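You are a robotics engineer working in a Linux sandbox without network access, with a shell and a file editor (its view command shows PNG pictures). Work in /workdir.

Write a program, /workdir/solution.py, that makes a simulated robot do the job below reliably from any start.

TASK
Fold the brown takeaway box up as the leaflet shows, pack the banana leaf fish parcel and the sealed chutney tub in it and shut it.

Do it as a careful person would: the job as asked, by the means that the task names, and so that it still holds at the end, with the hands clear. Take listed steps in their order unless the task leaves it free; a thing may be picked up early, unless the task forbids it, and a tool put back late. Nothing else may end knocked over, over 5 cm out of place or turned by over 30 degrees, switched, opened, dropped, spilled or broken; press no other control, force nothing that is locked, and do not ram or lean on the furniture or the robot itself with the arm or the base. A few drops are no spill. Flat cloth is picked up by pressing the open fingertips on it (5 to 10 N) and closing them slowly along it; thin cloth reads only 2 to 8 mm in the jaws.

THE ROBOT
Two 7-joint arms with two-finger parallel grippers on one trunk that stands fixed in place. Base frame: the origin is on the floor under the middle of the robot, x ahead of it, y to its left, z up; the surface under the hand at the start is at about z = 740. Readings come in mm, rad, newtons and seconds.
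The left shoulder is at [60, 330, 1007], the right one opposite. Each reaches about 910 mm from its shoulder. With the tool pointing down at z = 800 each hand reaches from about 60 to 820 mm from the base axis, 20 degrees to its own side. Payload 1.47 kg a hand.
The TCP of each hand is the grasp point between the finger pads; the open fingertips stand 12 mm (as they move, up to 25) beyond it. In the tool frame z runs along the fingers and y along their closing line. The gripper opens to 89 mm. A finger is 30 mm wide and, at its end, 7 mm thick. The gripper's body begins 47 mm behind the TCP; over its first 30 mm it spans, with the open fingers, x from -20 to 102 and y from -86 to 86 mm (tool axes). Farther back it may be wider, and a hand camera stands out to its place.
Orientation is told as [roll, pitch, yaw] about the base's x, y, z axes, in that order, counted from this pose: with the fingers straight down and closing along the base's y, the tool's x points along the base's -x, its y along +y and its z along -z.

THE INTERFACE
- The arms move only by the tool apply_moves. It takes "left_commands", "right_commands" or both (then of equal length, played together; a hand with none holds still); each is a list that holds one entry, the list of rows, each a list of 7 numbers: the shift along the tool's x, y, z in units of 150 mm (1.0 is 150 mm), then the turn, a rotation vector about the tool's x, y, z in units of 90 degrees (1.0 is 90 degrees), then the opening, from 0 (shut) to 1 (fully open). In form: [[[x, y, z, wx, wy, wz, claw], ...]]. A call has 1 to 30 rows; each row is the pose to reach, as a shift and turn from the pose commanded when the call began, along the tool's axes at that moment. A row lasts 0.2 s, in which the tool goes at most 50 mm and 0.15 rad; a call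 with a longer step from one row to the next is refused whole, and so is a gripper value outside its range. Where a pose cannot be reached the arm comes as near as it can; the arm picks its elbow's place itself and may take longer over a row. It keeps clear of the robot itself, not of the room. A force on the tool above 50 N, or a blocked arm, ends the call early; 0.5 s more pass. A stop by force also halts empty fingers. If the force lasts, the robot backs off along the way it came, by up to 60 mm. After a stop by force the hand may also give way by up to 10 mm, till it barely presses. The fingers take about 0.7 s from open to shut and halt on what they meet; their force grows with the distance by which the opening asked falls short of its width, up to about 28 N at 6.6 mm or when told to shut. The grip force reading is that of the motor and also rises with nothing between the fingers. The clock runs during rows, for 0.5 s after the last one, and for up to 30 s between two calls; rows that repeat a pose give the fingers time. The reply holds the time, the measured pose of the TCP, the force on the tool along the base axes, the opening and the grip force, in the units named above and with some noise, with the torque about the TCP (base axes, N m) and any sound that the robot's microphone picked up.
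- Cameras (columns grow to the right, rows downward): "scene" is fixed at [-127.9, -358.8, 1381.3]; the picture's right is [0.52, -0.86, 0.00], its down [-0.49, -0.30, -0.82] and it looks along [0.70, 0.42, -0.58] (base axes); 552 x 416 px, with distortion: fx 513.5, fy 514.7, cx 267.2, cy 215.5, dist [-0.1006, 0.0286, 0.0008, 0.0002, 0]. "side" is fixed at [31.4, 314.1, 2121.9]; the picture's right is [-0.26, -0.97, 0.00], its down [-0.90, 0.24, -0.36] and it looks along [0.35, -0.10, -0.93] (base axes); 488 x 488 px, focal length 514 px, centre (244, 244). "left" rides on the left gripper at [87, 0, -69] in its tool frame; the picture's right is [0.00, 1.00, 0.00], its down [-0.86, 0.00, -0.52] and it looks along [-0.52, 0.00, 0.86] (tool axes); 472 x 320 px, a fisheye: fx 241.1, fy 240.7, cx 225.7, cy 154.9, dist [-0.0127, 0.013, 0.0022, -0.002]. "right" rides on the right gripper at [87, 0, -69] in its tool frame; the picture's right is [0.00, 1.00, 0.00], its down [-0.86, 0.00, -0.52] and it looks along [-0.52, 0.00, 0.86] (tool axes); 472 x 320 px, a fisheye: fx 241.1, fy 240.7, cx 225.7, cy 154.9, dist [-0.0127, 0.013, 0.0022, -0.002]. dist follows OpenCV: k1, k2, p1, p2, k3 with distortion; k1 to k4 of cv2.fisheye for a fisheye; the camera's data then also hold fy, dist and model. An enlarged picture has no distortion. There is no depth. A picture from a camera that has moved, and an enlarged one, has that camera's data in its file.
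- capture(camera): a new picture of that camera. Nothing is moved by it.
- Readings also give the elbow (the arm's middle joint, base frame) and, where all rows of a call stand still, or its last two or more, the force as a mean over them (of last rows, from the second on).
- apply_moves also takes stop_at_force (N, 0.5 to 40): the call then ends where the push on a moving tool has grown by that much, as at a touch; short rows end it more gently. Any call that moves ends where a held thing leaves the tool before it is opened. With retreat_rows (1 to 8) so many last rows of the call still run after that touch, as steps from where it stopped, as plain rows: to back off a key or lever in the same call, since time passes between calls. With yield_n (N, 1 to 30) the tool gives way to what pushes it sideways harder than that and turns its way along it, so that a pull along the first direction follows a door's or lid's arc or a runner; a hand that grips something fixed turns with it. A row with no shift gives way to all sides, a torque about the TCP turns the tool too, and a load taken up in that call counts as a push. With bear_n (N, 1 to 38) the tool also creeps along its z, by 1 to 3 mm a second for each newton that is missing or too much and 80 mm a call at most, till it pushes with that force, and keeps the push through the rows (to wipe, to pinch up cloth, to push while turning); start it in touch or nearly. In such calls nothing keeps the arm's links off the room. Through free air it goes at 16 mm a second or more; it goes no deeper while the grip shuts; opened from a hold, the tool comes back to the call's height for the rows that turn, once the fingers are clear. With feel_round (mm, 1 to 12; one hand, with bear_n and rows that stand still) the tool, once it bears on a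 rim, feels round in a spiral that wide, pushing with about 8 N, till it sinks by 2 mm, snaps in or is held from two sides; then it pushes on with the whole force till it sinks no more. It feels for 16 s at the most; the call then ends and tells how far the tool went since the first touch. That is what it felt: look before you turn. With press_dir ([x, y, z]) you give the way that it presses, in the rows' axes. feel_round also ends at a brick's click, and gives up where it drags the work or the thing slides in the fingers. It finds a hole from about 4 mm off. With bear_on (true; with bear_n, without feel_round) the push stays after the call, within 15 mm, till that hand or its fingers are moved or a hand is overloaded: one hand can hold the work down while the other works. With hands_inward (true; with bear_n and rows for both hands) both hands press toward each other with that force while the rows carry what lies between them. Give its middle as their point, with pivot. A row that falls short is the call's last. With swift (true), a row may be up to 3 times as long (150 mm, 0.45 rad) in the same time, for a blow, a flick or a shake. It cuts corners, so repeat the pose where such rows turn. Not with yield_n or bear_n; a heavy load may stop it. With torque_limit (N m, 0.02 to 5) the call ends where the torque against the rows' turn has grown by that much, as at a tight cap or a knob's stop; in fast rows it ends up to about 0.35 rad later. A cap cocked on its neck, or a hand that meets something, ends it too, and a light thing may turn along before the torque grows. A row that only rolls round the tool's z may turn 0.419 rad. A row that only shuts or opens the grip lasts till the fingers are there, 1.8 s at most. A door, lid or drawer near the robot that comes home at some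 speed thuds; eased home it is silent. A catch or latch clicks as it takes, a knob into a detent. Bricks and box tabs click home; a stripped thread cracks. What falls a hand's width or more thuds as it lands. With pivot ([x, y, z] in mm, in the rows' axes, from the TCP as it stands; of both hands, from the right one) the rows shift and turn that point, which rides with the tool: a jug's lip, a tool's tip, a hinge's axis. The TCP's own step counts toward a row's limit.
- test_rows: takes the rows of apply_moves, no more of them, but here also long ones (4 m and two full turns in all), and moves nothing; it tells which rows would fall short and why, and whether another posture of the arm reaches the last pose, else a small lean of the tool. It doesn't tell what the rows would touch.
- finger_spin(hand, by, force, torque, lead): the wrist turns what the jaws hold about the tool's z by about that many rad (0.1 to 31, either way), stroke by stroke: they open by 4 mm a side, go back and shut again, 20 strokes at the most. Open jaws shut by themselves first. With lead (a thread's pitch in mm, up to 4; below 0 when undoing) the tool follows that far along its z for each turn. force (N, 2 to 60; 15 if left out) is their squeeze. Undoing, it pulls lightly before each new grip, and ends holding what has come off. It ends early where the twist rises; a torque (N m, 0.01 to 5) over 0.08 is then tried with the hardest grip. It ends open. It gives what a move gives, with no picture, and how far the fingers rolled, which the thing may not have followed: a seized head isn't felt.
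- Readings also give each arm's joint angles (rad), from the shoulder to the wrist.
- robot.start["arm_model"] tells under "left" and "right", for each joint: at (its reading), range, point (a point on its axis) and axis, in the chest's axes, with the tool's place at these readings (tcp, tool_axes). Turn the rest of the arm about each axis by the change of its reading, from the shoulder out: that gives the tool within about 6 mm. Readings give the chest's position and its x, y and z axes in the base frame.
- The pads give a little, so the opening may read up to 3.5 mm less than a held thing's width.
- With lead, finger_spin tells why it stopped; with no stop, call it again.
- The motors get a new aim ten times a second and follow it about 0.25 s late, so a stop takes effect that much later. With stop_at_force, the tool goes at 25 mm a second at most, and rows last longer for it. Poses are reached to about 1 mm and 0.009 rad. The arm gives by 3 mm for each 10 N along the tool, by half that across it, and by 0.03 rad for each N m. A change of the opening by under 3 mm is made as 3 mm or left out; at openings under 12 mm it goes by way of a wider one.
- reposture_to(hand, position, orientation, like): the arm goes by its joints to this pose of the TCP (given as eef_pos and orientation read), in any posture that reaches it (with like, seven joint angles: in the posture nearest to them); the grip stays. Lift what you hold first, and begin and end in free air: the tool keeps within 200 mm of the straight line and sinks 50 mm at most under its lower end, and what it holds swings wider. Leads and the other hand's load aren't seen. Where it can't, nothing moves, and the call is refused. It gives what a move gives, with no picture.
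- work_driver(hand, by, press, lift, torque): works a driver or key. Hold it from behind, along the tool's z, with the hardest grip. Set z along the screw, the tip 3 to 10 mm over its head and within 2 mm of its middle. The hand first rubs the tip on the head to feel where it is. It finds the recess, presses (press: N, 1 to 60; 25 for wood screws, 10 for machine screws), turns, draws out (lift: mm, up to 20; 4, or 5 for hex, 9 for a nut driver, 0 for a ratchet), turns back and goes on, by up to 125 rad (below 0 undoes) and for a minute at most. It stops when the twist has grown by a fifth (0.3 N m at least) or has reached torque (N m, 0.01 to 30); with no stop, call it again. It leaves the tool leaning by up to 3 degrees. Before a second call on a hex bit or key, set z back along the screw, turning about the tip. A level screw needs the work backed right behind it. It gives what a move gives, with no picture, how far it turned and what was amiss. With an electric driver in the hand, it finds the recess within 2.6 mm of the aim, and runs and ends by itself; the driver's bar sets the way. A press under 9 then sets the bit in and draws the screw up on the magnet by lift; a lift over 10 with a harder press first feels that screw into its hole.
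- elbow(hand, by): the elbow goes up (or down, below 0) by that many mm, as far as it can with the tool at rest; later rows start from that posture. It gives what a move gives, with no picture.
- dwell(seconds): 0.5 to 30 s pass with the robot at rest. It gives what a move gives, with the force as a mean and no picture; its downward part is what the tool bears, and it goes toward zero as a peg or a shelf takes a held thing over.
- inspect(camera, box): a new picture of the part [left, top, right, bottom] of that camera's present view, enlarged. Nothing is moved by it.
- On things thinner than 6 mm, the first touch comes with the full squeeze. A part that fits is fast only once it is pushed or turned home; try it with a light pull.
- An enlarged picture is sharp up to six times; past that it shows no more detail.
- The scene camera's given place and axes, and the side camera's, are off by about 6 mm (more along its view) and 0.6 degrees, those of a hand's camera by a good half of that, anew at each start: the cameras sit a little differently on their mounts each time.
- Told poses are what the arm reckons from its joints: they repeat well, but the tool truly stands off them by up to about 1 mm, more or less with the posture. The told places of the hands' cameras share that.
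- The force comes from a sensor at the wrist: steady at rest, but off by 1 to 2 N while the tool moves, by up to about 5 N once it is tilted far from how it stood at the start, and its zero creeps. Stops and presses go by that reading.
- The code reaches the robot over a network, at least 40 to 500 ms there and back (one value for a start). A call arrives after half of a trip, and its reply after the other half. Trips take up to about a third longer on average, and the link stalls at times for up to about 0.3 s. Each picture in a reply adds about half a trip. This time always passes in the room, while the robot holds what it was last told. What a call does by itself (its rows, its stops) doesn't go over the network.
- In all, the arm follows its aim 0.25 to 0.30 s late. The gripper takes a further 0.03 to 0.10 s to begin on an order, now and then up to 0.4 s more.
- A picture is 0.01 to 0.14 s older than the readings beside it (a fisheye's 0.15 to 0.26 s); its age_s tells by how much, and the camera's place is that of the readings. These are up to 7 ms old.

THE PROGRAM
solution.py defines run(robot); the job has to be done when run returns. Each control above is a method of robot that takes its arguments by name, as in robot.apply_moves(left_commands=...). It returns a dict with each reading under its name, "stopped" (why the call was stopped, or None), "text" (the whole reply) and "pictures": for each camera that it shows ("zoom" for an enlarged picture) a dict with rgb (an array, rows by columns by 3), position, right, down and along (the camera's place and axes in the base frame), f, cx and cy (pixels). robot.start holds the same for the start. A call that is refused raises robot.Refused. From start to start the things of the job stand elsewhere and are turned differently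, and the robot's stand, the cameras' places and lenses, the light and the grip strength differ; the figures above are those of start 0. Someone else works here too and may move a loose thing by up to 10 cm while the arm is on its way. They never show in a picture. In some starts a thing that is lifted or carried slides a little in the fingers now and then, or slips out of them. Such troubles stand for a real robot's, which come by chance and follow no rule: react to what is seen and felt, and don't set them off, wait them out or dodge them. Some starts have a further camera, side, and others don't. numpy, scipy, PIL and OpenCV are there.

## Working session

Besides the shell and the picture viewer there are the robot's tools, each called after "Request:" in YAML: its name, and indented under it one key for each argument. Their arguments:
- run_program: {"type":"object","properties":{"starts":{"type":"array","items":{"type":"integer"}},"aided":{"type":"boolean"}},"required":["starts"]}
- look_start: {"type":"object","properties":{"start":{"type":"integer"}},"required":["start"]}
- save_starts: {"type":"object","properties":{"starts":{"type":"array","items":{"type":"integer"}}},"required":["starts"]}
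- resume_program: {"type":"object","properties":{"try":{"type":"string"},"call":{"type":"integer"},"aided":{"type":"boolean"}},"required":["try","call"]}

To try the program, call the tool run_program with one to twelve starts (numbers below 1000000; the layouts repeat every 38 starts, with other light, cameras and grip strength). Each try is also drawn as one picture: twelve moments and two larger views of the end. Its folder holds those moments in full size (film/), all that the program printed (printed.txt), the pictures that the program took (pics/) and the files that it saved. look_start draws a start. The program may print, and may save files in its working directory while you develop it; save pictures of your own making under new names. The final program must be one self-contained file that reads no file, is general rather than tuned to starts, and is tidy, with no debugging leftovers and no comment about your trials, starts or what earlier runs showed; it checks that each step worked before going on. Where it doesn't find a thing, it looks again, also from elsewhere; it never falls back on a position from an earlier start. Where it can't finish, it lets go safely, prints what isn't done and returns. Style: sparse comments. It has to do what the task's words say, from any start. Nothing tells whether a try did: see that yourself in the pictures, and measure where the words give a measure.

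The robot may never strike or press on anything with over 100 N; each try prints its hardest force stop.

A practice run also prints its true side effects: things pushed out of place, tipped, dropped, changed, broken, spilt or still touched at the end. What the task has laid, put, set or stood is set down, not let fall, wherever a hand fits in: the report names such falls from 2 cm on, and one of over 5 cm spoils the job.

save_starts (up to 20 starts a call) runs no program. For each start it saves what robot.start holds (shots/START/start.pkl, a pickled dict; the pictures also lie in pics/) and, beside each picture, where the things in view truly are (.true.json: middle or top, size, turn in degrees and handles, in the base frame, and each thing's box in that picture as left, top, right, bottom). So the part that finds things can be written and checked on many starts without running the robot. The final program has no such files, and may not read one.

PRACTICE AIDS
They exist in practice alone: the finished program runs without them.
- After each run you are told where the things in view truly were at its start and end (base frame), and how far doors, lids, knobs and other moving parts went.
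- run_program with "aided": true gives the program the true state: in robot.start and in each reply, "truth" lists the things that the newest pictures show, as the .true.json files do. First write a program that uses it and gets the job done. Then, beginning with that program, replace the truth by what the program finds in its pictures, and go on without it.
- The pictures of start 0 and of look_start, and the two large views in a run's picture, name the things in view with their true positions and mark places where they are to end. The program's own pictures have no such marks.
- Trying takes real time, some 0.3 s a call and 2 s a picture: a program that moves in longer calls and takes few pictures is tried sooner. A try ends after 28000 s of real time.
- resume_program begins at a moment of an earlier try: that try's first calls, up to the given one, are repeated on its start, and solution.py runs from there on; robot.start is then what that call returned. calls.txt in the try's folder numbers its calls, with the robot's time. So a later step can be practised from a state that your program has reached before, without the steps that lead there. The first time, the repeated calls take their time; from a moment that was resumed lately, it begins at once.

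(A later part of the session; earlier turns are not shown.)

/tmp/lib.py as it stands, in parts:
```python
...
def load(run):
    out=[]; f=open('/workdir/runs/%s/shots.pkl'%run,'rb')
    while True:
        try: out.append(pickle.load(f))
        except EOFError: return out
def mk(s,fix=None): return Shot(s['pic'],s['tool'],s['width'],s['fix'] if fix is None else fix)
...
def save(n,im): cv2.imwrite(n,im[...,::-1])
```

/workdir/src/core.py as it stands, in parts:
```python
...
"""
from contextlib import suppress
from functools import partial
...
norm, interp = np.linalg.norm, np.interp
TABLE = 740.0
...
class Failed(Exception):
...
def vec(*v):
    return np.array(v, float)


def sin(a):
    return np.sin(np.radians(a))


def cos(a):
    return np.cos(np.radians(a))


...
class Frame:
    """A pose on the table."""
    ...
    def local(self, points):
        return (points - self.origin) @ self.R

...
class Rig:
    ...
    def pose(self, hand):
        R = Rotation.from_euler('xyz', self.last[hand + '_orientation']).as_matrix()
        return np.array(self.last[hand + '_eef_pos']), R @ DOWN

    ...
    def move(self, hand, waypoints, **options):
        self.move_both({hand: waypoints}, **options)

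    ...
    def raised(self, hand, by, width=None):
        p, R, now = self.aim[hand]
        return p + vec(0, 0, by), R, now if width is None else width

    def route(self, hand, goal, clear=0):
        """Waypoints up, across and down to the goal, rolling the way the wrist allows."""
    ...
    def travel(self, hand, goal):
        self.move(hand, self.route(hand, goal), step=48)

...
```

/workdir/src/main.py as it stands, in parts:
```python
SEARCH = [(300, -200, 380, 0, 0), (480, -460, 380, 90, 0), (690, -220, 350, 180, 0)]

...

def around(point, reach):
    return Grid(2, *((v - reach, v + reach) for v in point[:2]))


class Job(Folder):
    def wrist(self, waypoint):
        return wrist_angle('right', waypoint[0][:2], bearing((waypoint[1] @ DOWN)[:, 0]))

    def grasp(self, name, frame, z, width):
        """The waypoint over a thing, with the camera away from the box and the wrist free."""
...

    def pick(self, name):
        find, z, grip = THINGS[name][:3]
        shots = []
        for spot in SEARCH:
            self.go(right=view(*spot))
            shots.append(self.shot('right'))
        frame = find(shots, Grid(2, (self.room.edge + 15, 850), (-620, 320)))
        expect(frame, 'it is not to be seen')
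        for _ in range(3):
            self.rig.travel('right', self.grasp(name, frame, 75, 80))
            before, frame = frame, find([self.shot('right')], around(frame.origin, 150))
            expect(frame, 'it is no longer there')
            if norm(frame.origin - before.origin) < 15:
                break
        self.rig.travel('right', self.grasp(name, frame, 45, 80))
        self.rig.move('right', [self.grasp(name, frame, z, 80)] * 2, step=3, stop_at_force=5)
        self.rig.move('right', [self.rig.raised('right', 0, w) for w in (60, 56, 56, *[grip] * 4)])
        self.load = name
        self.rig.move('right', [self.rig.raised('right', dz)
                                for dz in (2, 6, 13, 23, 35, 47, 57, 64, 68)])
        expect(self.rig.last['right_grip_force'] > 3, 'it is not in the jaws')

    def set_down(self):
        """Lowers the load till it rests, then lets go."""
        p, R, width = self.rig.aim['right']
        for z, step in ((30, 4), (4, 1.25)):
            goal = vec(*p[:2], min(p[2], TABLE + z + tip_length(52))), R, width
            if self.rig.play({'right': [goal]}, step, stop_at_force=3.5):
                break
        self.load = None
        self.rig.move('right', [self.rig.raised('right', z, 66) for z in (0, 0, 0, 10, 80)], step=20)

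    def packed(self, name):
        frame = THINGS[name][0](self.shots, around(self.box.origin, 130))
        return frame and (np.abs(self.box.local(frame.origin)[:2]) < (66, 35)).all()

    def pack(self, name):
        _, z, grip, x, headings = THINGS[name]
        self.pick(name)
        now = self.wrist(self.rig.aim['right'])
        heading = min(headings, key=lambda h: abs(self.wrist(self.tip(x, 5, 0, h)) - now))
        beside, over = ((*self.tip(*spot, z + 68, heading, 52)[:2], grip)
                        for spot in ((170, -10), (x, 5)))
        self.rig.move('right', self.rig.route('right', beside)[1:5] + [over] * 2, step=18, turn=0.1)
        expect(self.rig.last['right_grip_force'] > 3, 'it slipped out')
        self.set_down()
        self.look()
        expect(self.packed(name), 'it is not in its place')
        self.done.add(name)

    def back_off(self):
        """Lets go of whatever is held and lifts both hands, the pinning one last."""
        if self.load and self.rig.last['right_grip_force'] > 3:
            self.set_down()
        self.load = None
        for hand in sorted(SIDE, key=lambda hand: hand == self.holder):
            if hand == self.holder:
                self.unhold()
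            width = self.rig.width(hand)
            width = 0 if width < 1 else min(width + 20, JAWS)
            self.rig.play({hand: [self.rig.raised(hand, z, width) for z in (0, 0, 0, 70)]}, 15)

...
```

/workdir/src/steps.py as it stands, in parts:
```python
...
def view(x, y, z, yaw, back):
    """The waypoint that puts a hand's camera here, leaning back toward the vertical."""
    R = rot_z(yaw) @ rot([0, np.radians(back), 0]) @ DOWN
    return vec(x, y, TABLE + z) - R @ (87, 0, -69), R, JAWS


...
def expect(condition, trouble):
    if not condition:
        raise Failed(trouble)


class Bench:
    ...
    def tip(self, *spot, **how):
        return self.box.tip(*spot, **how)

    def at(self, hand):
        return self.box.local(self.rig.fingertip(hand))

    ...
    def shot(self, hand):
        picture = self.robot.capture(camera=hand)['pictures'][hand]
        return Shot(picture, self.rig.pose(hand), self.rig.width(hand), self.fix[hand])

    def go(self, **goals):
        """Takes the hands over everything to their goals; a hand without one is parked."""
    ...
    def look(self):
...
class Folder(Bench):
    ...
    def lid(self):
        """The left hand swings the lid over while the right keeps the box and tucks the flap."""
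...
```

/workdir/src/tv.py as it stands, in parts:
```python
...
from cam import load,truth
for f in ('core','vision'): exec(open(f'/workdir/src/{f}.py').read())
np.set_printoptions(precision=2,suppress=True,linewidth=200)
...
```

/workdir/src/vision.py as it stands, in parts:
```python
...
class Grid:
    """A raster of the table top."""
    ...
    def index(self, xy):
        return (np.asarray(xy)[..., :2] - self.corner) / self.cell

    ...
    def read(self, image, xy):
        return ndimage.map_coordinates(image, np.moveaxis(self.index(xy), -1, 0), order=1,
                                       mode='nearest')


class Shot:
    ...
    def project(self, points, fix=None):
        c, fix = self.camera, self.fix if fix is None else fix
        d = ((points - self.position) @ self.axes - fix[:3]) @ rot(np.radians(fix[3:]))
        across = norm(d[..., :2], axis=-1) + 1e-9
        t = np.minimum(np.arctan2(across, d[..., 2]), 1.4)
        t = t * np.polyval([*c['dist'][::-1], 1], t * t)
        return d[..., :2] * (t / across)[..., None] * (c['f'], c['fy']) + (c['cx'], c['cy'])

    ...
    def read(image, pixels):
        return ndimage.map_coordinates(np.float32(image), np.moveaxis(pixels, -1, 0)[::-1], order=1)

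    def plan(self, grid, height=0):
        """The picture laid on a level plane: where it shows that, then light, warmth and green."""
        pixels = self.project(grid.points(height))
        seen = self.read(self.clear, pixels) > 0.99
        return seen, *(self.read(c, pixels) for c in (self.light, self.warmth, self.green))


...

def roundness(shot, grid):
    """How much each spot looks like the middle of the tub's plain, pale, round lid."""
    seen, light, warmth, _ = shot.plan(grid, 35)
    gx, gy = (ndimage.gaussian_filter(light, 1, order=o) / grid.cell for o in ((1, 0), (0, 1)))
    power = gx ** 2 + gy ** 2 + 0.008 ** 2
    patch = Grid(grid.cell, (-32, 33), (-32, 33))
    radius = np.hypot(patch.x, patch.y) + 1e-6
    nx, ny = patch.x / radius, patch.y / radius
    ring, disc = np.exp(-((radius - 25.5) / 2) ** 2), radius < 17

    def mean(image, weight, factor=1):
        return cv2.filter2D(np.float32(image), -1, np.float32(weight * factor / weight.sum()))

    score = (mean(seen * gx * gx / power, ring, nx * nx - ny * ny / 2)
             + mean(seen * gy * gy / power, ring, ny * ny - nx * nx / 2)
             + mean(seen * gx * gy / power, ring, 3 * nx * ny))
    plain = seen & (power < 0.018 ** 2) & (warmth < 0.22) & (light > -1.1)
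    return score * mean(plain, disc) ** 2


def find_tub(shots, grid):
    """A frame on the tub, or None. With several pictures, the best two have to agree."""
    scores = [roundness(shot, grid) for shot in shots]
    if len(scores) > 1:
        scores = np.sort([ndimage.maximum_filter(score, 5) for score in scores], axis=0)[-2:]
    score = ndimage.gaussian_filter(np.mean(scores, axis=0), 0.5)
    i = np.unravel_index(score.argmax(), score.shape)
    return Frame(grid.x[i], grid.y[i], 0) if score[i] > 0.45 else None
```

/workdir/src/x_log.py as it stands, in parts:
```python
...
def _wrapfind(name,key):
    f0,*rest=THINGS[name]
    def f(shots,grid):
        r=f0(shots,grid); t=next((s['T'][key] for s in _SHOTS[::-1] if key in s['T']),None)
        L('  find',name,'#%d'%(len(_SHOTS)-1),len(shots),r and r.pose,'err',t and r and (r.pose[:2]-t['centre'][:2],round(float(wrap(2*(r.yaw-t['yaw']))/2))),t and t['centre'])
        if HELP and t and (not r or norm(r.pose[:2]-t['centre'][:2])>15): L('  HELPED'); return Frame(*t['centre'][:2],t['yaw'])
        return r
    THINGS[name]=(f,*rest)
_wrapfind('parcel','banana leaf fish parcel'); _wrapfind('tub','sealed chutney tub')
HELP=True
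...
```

View /tmp/o.png

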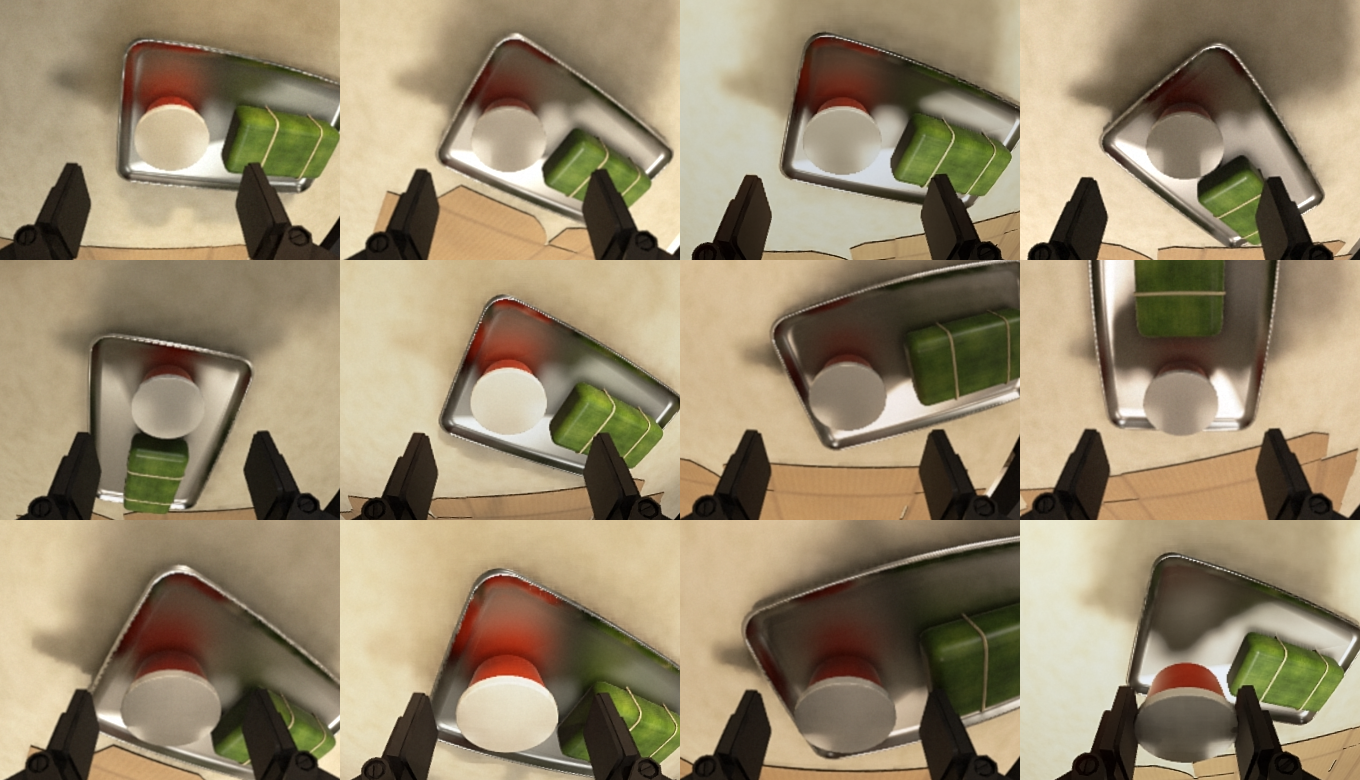

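```bash
cd /workdir; cat > /tmp/a.py <<'EOF'
exec(open('/tmp/lib.py').read())
D=[]
for r in ['056_start%d'%r for r in (1,2,3,5,7,8,10,11)]+['055_start15']:
    S=load(r); t=[s['T']['sealed chutney tub']['centre'] for s in S if 'sealed chutney tub' in s['T']][0]
    for i in ((4,5,6,8) if r[2]=='6' else (23,24,25,26)):
        g=around(t,150) if i in (8,26) else Grid(2,(230,850),(-620,320))
        D.append((r,i,mk(S[i]),g,vec(*t[:2])))
S=load('055_start15'); D.append(('inbox',27,mk(S[27]),around((400,60),130),vec(420,16)))
def rnd(shot,grid,floor=0.008,pl=0.018,cw=1,sig=1,rad=25.5,z=35,pw=2,wm=0.22):
    seen, light, warmth, green = shot.plan(grid, z)
    gx, gy = (np.array([ndimage.gaussian_filter(c, sig, order=o) / grid.cell for c in (light,cw*green)]) for o in ((1, 0), (0, 1)))
    xx,yy,xy=((a*b).sum(0) for a,b in ((gx,gx),(gy,gy),(gx,gy)))
    power = xx+yy + floor ** 2
    patch = Grid(grid.cell, (-32, 33), (-32, 33))
    radius = np.hypot(patch.x, patch.y) + 1e-6
    nx, ny = patch.x / radius, patch.y / radius
    ring, disc = np.exp(-((radius - rad) / 2) ** 2), radius < 17
    def mean(image, weight, factor=1):
        return cv2.filter2D(np.float32(image), -1, np.float32(weight * factor / weight.sum()))
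    score = (mean(seen * xx / power, ring, nx * nx - ny * ny / 2) + mean(seen * yy / power, ring, ny * ny - nx * nx / 2) + mean(seen * xy / power, ring, 3 * nx * ny))
    plain = seen & (xx+yy < pl ** 2) & (warmth < wm) & (light > -1.3)
    return score * mean(plain, disc) ** pw
def ev(**k):
    near=[];far=[]
    for r,i,sh,g,t in D:
        sc=rnd(sh,g,**k); d=np.hypot(g.x-t[0],g.y-t[1]); (near if i in (8,26,27) else far).append((sc[d<12].max(),sc[d>20].max()))
    near,far=np.array(near),np.array(far)
    print(k,'\n near',np.int32(near[:,0]*100),np.int32(near[:,1]*100),'\n far',np.sort(np.int32(far[:,0]*100))[:10],np.sort(np.int32(far[:,1]*100))[-6:])
ev(cw=0,pl=0.016); ev(); ev(pl=0.035); ev(pl=0.035,floor=0.005); ev(pl=0.035,floor=0.005,sig=0.7,cw=2); ev(pl=0.05,floor=0.004,cw=2)
EOF
python3 /tmp/a.py
```

```text
{'cw': 0, 'pl': 0.016} 
 near [73 32 48 36 33 78 67 38 30 99] [42 34 36 38 36 34 32 42 34 38] 
 far [ 0  6  7 15 18 29 30 39 57 58] [51 51 51 52 53 61]
{} 
 near [77 33 52 38 37 79 68 41 30 99] [42 35 37 38 36 34 32 44 34 51] 
 far [ 0  7  7 15 18 29 30 39 57 58] [51 51 51 52 56 62]
{'pl': 0.035} 
 near [77 57 63 51 61 79 78 64 49 99] [42 35 37 38 36 39 32 47 38 58] 
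 far [ 0 15 15 18 19 32 32 39 58 60] [51 51 52 58 71 71]
{'pl': 0.035, 'floor': 0.005} 
 near [78 59 66 51 63 82 79 65 53 99] [49 40 38 45 44 42 36 53 39 60] 
 far [ 0 16 20 20 25 32 37 43 67 67] [54 55 57 61 74 75]
{'pl': 0.035, 'floor': 0.005, 'sig': 0.7, 'cw': 2} 
 near [79 61 70 53 66 83 79 65 54 98] [48 40 39 45 46 41 37 49 41 67] 
 far [ 0 14 18 23 28 34 37 45 68 69] [55 56 57 65 73 76]
{'pl': 0.05, 'floor': 0.004, 'cw': 2} 
 near [79 64 67 62 63 84 81 69 59 99] [53 42 40 50 48 44 40 55 41 66] 
 far [ 0 23 27 28 30 32 40 44 67 70] [58 60 64 73 75 77]
```

```bash
cd /workdir; python3 - <<'EOF'
s=open('/tmp/a.py').read(); s=s[:s.index('ev(cw=0')]
s+='''
def ev3(**k):
    out=[]
    for j in range(9):
        P=D[4*j:4*j+3]; g,t=P[0][3:]; d=np.hypot(g.x-t[0],g.y-t[1])
        sc=[ndimage.maximum_filter(rnd(p[2],g,**k),5) for p in P]
        one=[int(100*x[d<8].max()) for x in sc]
        m=np.sort(sc,axis=0)[-2:].mean(0); i=np.unravel_index(np.where(d>20,m,0).argmax(),m.shape)
        out.append('%s %d/%d@%d,%d'%(one,100*m[d<12].max(),100*m[i],g.x[i]-t[0],g.y[i]-t[1]))
    print(k,*out,sep='\\n  ')
ev3(pl=0.016,cw=0); ev3(pl=0.04,floor=0.006,cw=2)
ims=[]
for r,i,sh,g,t in D:
    if i in (8,26,27): continue
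    u,v=np.int32(sh.project(vec(*t,TABLE+30))); im=cv2.copyMakeBorder(sh.camera['rgb'],200,200,200,200,0)[v+160:v+240,u+160:u+240]; ims.append(cv2.resize(im,(150,150),interpolation=cv2.INTER_CUBIC))
save('/tmp/o.png',np.hstack([np.vstack(ims[3*j:3*j+3]) for j in range(9)]))
'''
open('/tmp/a.py','w').write(s)
EOF
python3 /tmp/a.py
```

```text
{'pl': 0.016, 'cw': 0}
  [39, 62, 65] 59/34@-18,9
  [18, 81, 61] 71/27@-8,20
  [15, 70, 60] 65/33@-73,96
  [6, 88, 68] 78/38@3,24
  [29, 64, 96] 80/30@-65,108
  [30, 83, 69] 76/33@-9,87
  [7, 57, 73] 63/35@-73,63
  [0, 78, 77] 77/26@-64,-184
  [93, 58, 90] 92/42@-217,518
{'pl': 0.04, 'floor': 0.006, 'cw': 2}
  [42, 64, 69] 63/39@-18,9
  [22, 84, 67] 75/50@-300,4
  [19, 74, 65] 70/36@-73,98
  [23, 89, 76] 83/42@-247,420
  [32, 68, 96] 82/34@-65,106
  [35, 85, 72] 78/43@-9,87
  [17, 66, 75] 69/40@-19,11
  [0, 79, 82] 81/31@-70,-130
  [94, 65, 91] 92/53@-249,10
```

View /tmp/o.png

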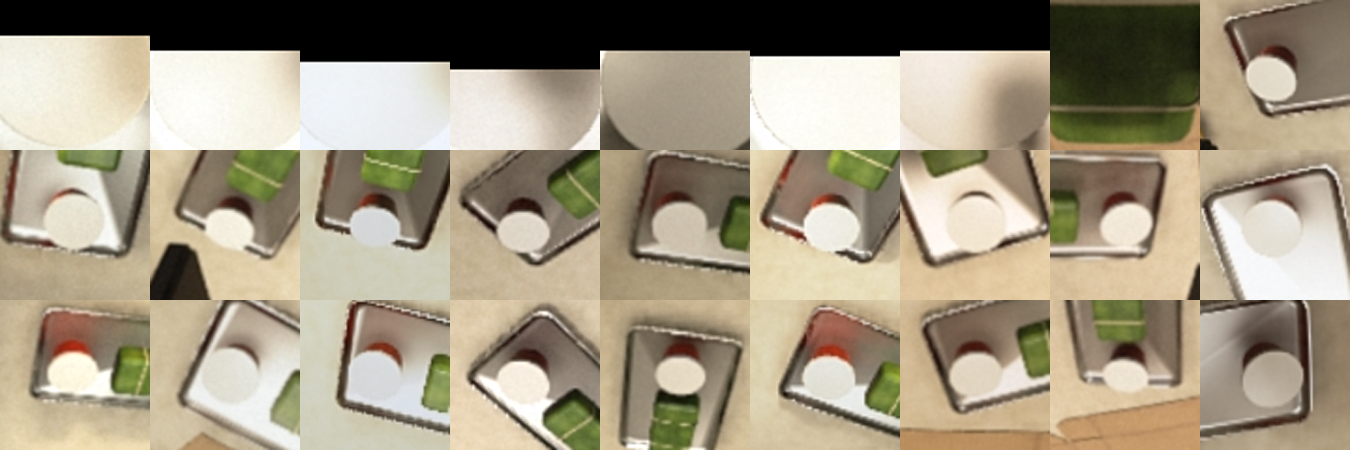

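```bash
cd /workdir; python3 - <<'EOF'
s=open('/tmp/a.py').read(); s=s[:s.index('ev3(pl=0.016')].replace('(4,5,6,8)','(5,6,7,8)')
s+='''
ev3(pl=0.04,floor=0.006,cw=2)
for k in (dict(),dict(z=36,rad=26),dict(z=33),dict(rad=24.5),dict(z=38)): ev(pl=0.04,floor=0.006,cw=2,**k)
'''
open('/tmp/a.py','w').write(s)
EOF
python3 /tmp/a.py
```

```text
{'pl': 0.04, 'floor': 0.006, 'cw': 2}
  [64, 69, 84] 76/43@18,9
  [84, 67, 90] 87/50@-300,4
  [74, 65, 95] 85/31@-61,-180
  [89, 76, 73] 83/42@-229,420
  [68, 96, 74] 85/40@-15,-14
  [85, 72, 92] 88/36@7,109
  [66, 75, 84] 80/37@177,411
  [79, 82, 73] 81/45@0,-98
  [94, 65, 91] 92/53@-249,10
{'pl': 0.04, 'floor': 0.006, 'cw': 2} 
 near [78 62 66 56 62 82 80 68 54 99] [46 37 38 43 42 42 35 51 38 65] 
 far [64 65 65 66 67 68 69 72 73 73] [55 58 63 69 74 75]
{'pl': 0.04, 'floor': 0.006, 'cw': 2, 'z': 36, 'rad': 26} 
 near [75 59 64 55 59 79 78 65 53 98] [47 37 38 44 42 41 35 50 39 64] 
 far [60 64 64 66 66 67 68 69 70 71] [56 57 61 67 71 72]
{'pl': 0.04, 'floor': 0.006, 'cw': 2, 'z': 33} 
 near [80 63 66 56 64 84 83 71 55 99] [47 38 38 41 42 42 35 52 37 65] 
 far [64 65 65 67 68 68 69 72 73 73] [56 58 63 69 75 76]
{'pl': 0.04, 'floor': 0.006, 'cw': 2, 'rad': 24.5} 
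 near [83 64 65 51 66 83 83 72 53 99] [45 38 38 40 43 41 35 53 40 65] 
 far [61 64 67 69 70 70 71 71 74 76] [56 58 65 72 78 82]
{'pl': 0.04, 'floor': 0.006, 'cw': 2, 'z': 38} 
 near [76 58 65 54 60 80 78 64 52 99] [47 37 38 43 42 41 37 51 39 63] 
 far [63 64 64 65 66 67 67 71 72 72] [56 57 62 68 73 74]
```

```bash
cd /workdir/src; cat > /tmp/ed.py <<'EOF'
class F:
    def __init__(s,n): s.n='/workdir/src/'+n; s.s=open(s.n).read()
    def sub(s,a,b):
        assert s.s.count(a)==1,(s.s.count(a),a); s.s=s.s.replace(a,b); s.w()
    def between(s,a,b,new):
        i=s.s.index(a); j=s.s.index(b,i) if b else len(s.s); s.s=s.s[:i]+new+s.s[j:]; s.w()
    def w(s): open(s.n,'w').write(s.s)
core,vision,room,plan,steps,main,xl=map(F,'core.py vision.py room.py plan.py steps.py main.py x_log.py'.split())
EOF
python3 - <<'EOF'
exec(open('/tmp/ed.py').read())
vision.between('def roundness',None,'''def roundness(shot, grid):
    """How much each spot looks like the middle of the tub's plain, pale, round lid."""
    seen, light, warmth, green = shot.plan(grid, 33)
    gx, gy = (ndimage.gaussian_filter([light, 2 * green], (0, 1, 1), order=order) / grid.cell
              for order in ((0, 1, 0), (0, 0, 1)))
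    xx, yy, xy = ((a * b).sum(axis=0) for a, b in ((gx, gx), (gy, gy), (gx, gy)))
    scale = seen / (xx + yy + 0.006 ** 2)
    patch = Grid(grid.cell, (-32, 33), (-32, 33))
    radius = np.hypot(patch.x, patch.y) + 1e-6
    nx, ny = patch.x / radius, patch.y / radius
    ring, disc = np.exp(-((radius - 25.5) / 2) ** 2), radius < 17

    def mean(image, weight, factor=1):
        return cv2.filter2D(np.float32(image), -1, np.float32(weight * factor / weight.sum()),
                            borderType=cv2.BORDER_CONSTANT)

    score = (mean(xx * scale, ring, nx * nx - ny * ny / 2) + mean(xy * scale, ring, 3 * nx * ny)
             + mean(yy * scale, ring, ny * ny - nx * nx / 2))
    plain = seen & (xx + yy < 0.04 ** 2) & (warmth < 0.22) & (light > -1.3)
    return score * mean(plain, disc) ** 2


def find_tub(shots, grid):
    """A frame on the tub, or None. With several pictures, the best two have to agree."""
    scores = [roundness(shot, grid) for shot in shots]
    if len(scores) > 1:
        scores = np.sort([ndimage.maximum_filter(score, 5) for score in scores], axis=0)[-2:]
    score = ndimage.gaussian_filter(np.mean(scores, axis=0), 0.5)
    i = np.unravel_index(score.argmax(), score.shape)
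    # The wider the search, the surer the match has to be.
    least = 0.4 if np.ptp(grid.x) < 100 else 0.63
    return Frame(grid.x[i], grid.y[i], 0) if score[i] > least else None


''')
main.between('SEARCH =','def around','''SEARCH = [[(300, -200, 380, 0, 0), (480, -460, 380, 90, 0), (690, -220, 350, 180, 0)],
          [(330, -50, 380, 0, 0), (420, -280, 380, 90, 0), (650, -100, 330, 180, 0)],
          [(330, -400, 380, 0, 0), (560, -520, 330, 90, 0), (690, -380, 350, 180, 0)]]

# How each thing is found and within what reach it is checked, the fingertips' height on it,
# the opening that holds it gently, and its place in the box: X and the headings that suit.
Thing = namedtuple('Thing', 'find reach height grip x headings')
THINGS = {'parcel': Thing(find_parcel, 100, 9, 45, -36, (0, 180)),
          'tub': Thing(find_tub, 46, 16, 46, 45, (90,))}


''')
main.between('    def pick(self','    def set_down','''    def hover(self, name):
        """Finds the thing, brings the hand over it and makes sure that it is still there."""
        thing = THINGS[name]
        for spots in SEARCH:
            shots = []
            for spot in spots:
                self.go(right=view(*spot))
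                shots.append(self.shot('right'))
            far = thing.find(shots, Grid(2, (self.room.edge + 15, 850), (-620, 320)))
            if far:
                self.go(right=self.grasp(name, far, 75, 80))
                near = thing.find([self.shot('right')], around(far.origin, thing.reach))
                if near and norm(near.origin - far.origin) < 22:
                    return Frame(*(2 * near.pose[:2] + far.pose[:2]) / 3, near.yaw)
        raise Failed('it is not to be seen')

    def pick(self, name):
        thing, frame, rig = THINGS[name], self.hover(name), self.rig
        rig.travel('right', self.grasp(name, frame, 62, 80))
        rig.move('right', [self.grasp(name, frame, thing.height, 80)] * 2, step=3, stop_at_force=5)
        rig.move('right', [rig.raised('right', 0, w) for w in (60, 56, 56, *[thing.grip] * 4)])
        self.load = name
        rig.move('right', [rig.raised('right', z) for z in (2, 6, 13, 22, 31, 38, 42)])
        expect(self.holding(), 'it is not in the jaws')

    def holding(self):
        return self.load and self.rig.last['right_grip_force'] > 3

''')
main.between('    def packed(self','    def back_off','''    def packed(self, name):
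        frame = THINGS[name].find(self.shots, around(self.box.origin, 130))
        return frame and (np.abs(self.box.local(frame.origin)[:2]) < (76, 56)).all()

    def pack(self, name):
        thing, rig = THINGS[name], self.rig

        def over(x, y, z):
            return *self.tip(x, y, thing.height + z, heading, 52)[:2], thing.grip

        self.pick(name)
        now = self.wrist(rig.aim['right'])
        heading = min(thing.headings, key=lambda h: abs(self.wrist(self.tip(0, 0, 0, h)) - now))
        # It is carried low, and lifted over the wall at the last.
        low = [over(175, -10, 42)] if self.at('right')[0] > 160 else []
        for goal in [*low, over(175 if low else thing.x, -10, 72), over(thing.x, 5, 72)]:
            rig.move('right', rig.route('right', goal)[:-1], step=18, turn=0.1)
            expect(self.holding(), 'it slipped out')
        self.set_down()
        self.look()
        expect(self.packed(name), 'it is not in its place')

''')
main.sub("if self.load and self.rig.last['right_grip_force'] > 3:\n            self.set_down()","if self.holding():\n            self.set_down()")
core.sub('from contextlib','from collections import namedtuple\nfrom contextlib')
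xl.sub("    f0,*rest=THINGS[name]\n","    f0=THINGS[name].find\n")
xl.sub("    THINGS[name]=(f,*rest)","    THINGS[name]=THINGS[name]._replace(find=f)")
xl.sub("if HELP and t and","if HELP and len(shots)>1 and t and")
EOF
sed -n '/def route/,/def travel/p' core.py
cat > /tmp/a.py <<'EOF'
exec(open('/tmp/lib.py').read())
for r in ['056_start%d'%r for r in (1,2,3,5,7,8,10,11)]:
    S=load(r); t=vec(*[s['T']['sealed chutney tub']['centre'] for s in S if 'sealed chutney tub' in s['T']][0])
    far=find_tub([mk(s) for s in S[5:8]],Grid(2,(200,850),(-620,320))); near=find_tub([mk(S[8])],around(far.origin,46))
    print(r,far.pose[:2]-t[:2],near and near.pose[:2]-t[:2],[bool(find_tub([mk(S[8])],around(t+(60*cos(a),60*sin(a),0),46))) for a in range(0,360,60)])
EOF
python3 /tmp/a.py
```

```text
    def route(self, hand, goal, clear=0):
        """Waypoints up, across and down to the goal, rolling the way the wrist allows."""
        p, R, width = self.aim[hand]
        q, Q, end_width = goal
        a, b = (wrist_angle(hand, s[:2], bearing((S @ DOWN)[:, 0])) for s, S in ((p, R), (q, Q)))
        path = []
        for k in np.linspace(0, 1, 5):
            x, y, z = p + (q - p) * k
            out = vec(x, y) - shoulder(hand)
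            wrist = norm(out - 250 * {0: R, 1: Q}.get(k, DOWN)[:2, 2])
            ceiling = TABLE + interp(wrist, [500, 610, 660, 700], [450, 320, 220, 120])
            z = max(z, min(ceiling, max(p[2], q[2], TABLE + clear + tip_length(0))))
            upright = rot_z(a + (b - a) * k + bearing(out)) @ DOWN
            path.append((vec(x, y, z), {0: R, 1: Q}.get(k, upright), end_width if k else width))
        return path + [goal, goal]

    def travel(self, hand, goal):
056_start1 [ 8. -3.] [ 4. -5.] [True, False, False, False, False, False]
056_start2 [0. 0.] [-2. -2.] [False, False, False, False, False, False]
056_start3 [-1.  0.] [-1.  2.] [False, False, False, False, False, False]
056_start5 [3. 2.] [1. 4.] [False, False, False, False, False, False]
056_start7 [-1. -4.] [-5. -2.] [False, False, False, False, False, False]
056_start8 [-1.  1.] [-3.  1.] [False, False, False, False, False, False]
056_start10 [1. 1.] [ 1. -1.] [False, False, False, False, False, False]
056_start11 [ 0. -2.] [ 2. -2.] [False, False, False, False, False, False]
```

```bash
cd /workdir; ls; ls src; wc -l src/*.py; cat src/mk.sh; cat src/lg.sh; ls runs | tail -5
```

```text
dev
geo.py
mont.py
pics
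runs
shots
solution.py
src
start0
build.sh
core.py
lg.sh
local.pkl
main.py
maps.pkl
mk.sh
plan.py
room.py
steps.py
tv.py
vision.py
x_items.py
x_log.py
x_survey.py
  258 src/core.py
  141 src/main.py
  112 src/plan.py
   41 src/room.py
  408 src/steps.py
   22 src/tv.py
  267 src/vision.py
   16 src/x_items.py
  112 src/x_log.py
   14 src/x_survey.py
 1391 total
#!/bin/bash
cd /workdir/src; ./build.sh core.py vision.py room.py plan.py steps.py main.py "$@"; cd /tmp; python3 -c "exec(open('/workdir/solution.py').read())"
#!/bin/bash
# lg.sh RUN_DIR [from-pattern] [to-pattern]
sed -n "/${2:-==}/,/${3:-ZZZ}/p" /workdir/runs/$1/log.txt | cut -c1-400 | sed 's/<[a-z_]*:[0-9]*//; s/  */ /g; s/\[ /[/g; s/ w0.0 g[0-9]*//g; s/\. / /g; s/\.\]/]/g'
056_start2
056_start3
056_start5
056_start7
056_start8
```

```bash
cd /workdir; cat src/core.py
```

```text
"""Folds the takeaway box, packs the parcel and the tub, and shuts it.

Box frame: origin under the middle of the base, X to the right, Y toward the lid.
Lengths are in mm, angles in degrees. A hand's heading is 0 with its camera toward -Y.
"""
from collections import namedtuple
from contextlib import suppress
from functools import partial
from itertools import product

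import cv2
import numpy as np
from scipy import ndimage
from scipy.optimize import least_squares
from scipy.spatial.transform import Rotation

norm, interp = np.linalg.norm, np.interp

TABLE = 740.0
DOWN = np.diag([-1.0, 1.0, -1.0])
SIDE = {'left': 1, 'right': -1}
OTHER = {'left': 'right', 'right': 'left'}
JAWS = 88.8
JOINT_GIVE = np.array([0.61, 1.07, 1.46, 1.09, 3.57, 2.0, 0.0]) * 1e-6
TOOL_GIVE = np.diag([0.25, 0.25, 0.296])


class Failed(Exception):
    pass


def vec(*v):
    return np.array(v, float)


def sin(a):
    return np.sin(np.radians(a))


def cos(a):
    return np.cos(np.radians(a))


def bearing(v):
    return np.degrees(np.arctan2(v[..., 1], v[..., 0]))


def wrap(a):
    return (a + 180) % 360 - 180


def rot(v):
    return Rotation.from_rotvec(v).as_matrix()


def rot_x(a):
    return rot([np.radians(a), 0, 0])


def rot_z(a):
    return rot([0, 0, np.radians(a)])


def rotvec(R):
    return Rotation.from_matrix(R).as_rotvec()


def shoulder(hand):
    return vec(60, 330 * SIDE[hand])


def tip_length(width):
    """How far the fingertips stand beyond the TCP at this opening."""
    return np.sqrt(55 ** 2 - (35.465 - (JAWS - width) / 2) ** 2) - 30.04


def wrist_angle(hand, xy, yaw):
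    """Roll of a downward tool from where its camera faces the shoulder; it can't pass 0."""
    return (yaw - bearing(xy - shoulder(hand))) % 360


class Frame:
    """A pose on the table."""

    def __init__(self, x, y, yaw):
        self.pose = vec(x, y, yaw)
        self.origin, self.yaw, self.R = vec(x, y, TABLE), yaw, rot_z(yaw)

    def world(self, points):
        return self.origin + np.asarray(points, float) @ self.R.T

    def local(self, points):
        return (points - self.origin) @ self.R

    def tip(self, x, y, z, heading, width=0, tilt=0):
        """The waypoint that puts the middle of the fingertips at this point."""
        R = self.R @ rot_x(tilt) @ rot_z(90 + heading) @ DOWN
        return self.world((x, y, z)) - R[:, 2] * tip_length(width), R, width


class Arm:
    def __init__(self, model, chest):
        self.q0 = np.array(model['at'])
        self.points = np.array(model['point']) + chest
        self.axes = np.array(model['axis']) / norm(model['axis'], axis=1)[:, None]
        self.p = np.array(model['tcp']) + chest
        self.R = Rotation.from_matrix(np.array(model['tool_axes']).T).as_matrix()

    def forward(self, q):
        R, t, points, axes = np.eye(3), np.zeros(3), [], []
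        for point, axis, angle in zip(self.points, self.axes, q - self.q0):
            points.append(R @ point + t)
            axes.append(R @ axis)
            Q = rot(axes[-1] * angle)
            R, t = Q @ R, Q @ (t - points[-1]) + points[-1]
        p = R @ self.p + t
        return p, R @ self.R, np.hstack([np.cross(axes, p - points), axes]).T

    def inverse(self, p, R, q):
        """Joint angles with the elbow up and a little outward, clear of the other arm."""
        free = [0, 1, 3, 4, 5, 6]
        for _ in range(80):
            q[2] = np.clip(q[1] / 2, 0, 0.35)
            p1, R1, J = self.forward(q)
            error = np.r_[(p - p1) / 300, rotvec(R @ R1.T)]
            J = J[:, free] / vec(300, 300, 300, 1, 1, 1)[:, None]
            step = np.linalg.solve(J.T @ J + 1e-3 * np.eye(6), J.T @ error)
            q[free] += step / max(1, np.abs(step).max() / 0.3)
        q[6] = np.radians(wrap(np.degrees(q[6])))
        return q


class Rig:
    """Plays waypoints (position, rotation, opening) and keeps the latest readings."""

    def __init__(self, robot):
        self.robot, self.last, self.aim, self.clicks = robot, robot.start, {}, 0
        chest = np.array(robot.start['chest position'])
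        self.arms = {h: Arm(robot.start['arm_model'][h], chest) for h in SIDE}
        for hand in SIDE:
            self.aim[hand] = (*self.pose(hand), min(JAWS, self.width(hand)))

    def note(self, reply):
        self.last = reply
        self.clicks += reply['text'].count('click')

    def pose(self, hand):
        R = Rotation.from_euler('xyz', self.last[hand + '_orientation']).as_matrix()
        return np.array(self.last[hand + '_eef_pos']), R @ DOWN

    def force(self, hand):
        return np.array(self.last[hand + '_ft_force'])

    def width(self, hand):
        return self.last[hand + '_width']

    def fingertip(self, hand):
        p, R = self.pose(hand)
        return p + R[:, 2] * tip_length(self.width(hand))

    def give(self, hand):
        """Deflection of the fingertip per newton on it."""
        _, R, J = self.arms[hand].forward(np.array(self.last[hand + '_joint angles']))
        J = J[:3] + np.cross(J[3:].T, R[:, 2] * tip_length(0)).T
        return (J * JOINT_GIVE) @ J.T + R @ TOOL_GIVE @ R.T

    def sync(self, hand):
        p, R = self.pose(hand)
        if norm(self.force(hand)) > 4:
            p = p - self.give(hand) @ self.force(hand)
        self.aim[hand] = (p, R, self.aim[hand][2])

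    def wait(self, seconds):
        self.note(self.robot.dwell(seconds=seconds))

    def rows(self, paths, step, turn):
        """Cuts paths of equal length into rows, so that the hands reach waypoints together."""
        rows, now = [], [self.aim[hand] for hand in paths]
        for goal in zip(*paths.values()):
            legs = [(p, q - p, R, rotvec(R.T @ Q), width)
                    for (p, R, _), (q, Q, width) in zip(now, goal)]
            n = int(max(max(norm(d) / step, norm(w) / turn) for _, d, _, w, _ in legs) - 1e-9) + 1
            rows += [[(p + d * k, R @ rot(w * k), width) for p, d, R, w, width in legs]
                     for k in np.arange(1, n + 1) / n]
            now = goal
        return rows

    def play(self, paths, step=40, turn=0.14, **options):
        """Moves the hands together; returns why the robot stopped, if it did."""
        rows = self.rows(paths, step, turn)
        for i in range(0, len(rows), 30):
            commands = {}
            for hand, part in zip(paths, zip(*rows[i:i + 30])):
                p, R, _ = self.aim[hand]
                commands[hand + '_commands'] = [[
                    np.r_[R.T @ (q - p) / 150, rotvec(R.T @ Q) / (np.pi / 2), w / JAWS].tolist()
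                    for q, Q, w in part]]
                self.aim[hand] = part[-1]
            self.note(self.robot.apply_moves(**commands, **options))
            short = 'out of reach' in self.last['text']
            for hand in SIDE:
                astray = norm(self.aim[hand][0] - self.pose(hand)[0]) > 2.5
                if self.last['stopped'] or (short and hand in paths) or (
                        astray and norm(self.force(hand)) < 2):
                    self.sync(hand)
            if short:
                raise Failed('an arm could not follow its path')
            if self.last['stopped']:
                return self.last['stopped']
        return None

    def move(self, hand, waypoints, **options):
        self.move_both({hand: waypoints}, **options)

    def move_both(self, paths, **options):
        stopped = self.play(paths, **options)
        if stopped:
            raise Failed(stopped)

    def raised(self, hand, by, width=None):
        p, R, now = self.aim[hand]
        return p + vec(0, 0, by), R, now if width is None else width

    def route(self, hand, goal, clear=0):
        """Waypoints up, across and down to the goal, rolling the way the wrist allows."""
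        p, R, width = self.aim[hand]
        q, Q, end_width = goal
        a, b = (wrist_angle(hand, s[:2], bearing((S @ DOWN)[:, 0])) for s, S in ((p, R), (q, Q)))
        path = []
        for k in np.linspace(0, 1, 5):
            x, y, z = p + (q - p) * k
            out = vec(x, y) - shoulder(hand)
            wrist = norm(out - 250 * {0: R, 1: Q}.get(k, DOWN)[:2, 2])
            ceiling = TABLE + interp(wrist, [500, 610, 660, 700], [450, 320, 220, 120])
            z = max(z, min(ceiling, max(p[2], q[2], TABLE + clear + tip_length(0))))
            upright = rot_z(a + (b - a) * k + bearing(out)) @ DOWN
            path.append((vec(x, y, z), {0: R, 1: Q}.get(k, upright), end_width if k else width))
        return path + [goal, goal]

    def travel(self, hand, goal):
        self.move(hand, self.route(hand, goal), step=48)

    def elbow_out(self, hand):
        """How far the elbow stands outside the line from the shoulder to the hand."""
        x, y = self.aim[hand][0][:2] - shoulder(hand)
        elbow = self.last[hand + '_elbow'][:2] - shoulder(hand)
        return SIDE[hand] * elbow @ (-y, x) / np.hypot(x, y)

    def posture(self, hand, goal):
        p, R, _ = goal
        swing = -SIDE[hand] * np.radians(bearing(p[:2] - shoulder(hand)))
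        like = self.arms[hand].inverse(p, R, vec(swing, 0.2, 0, 2, 0, 0.8, 0))
        self.note(self.robot.reposture_to(
            hand=hand, position=p.tolist(), like=like.tolist(),
            orientation=Rotation.from_matrix(R @ DOWN).as_euler('xyz').tolist()))
        self.sync(hand)
```

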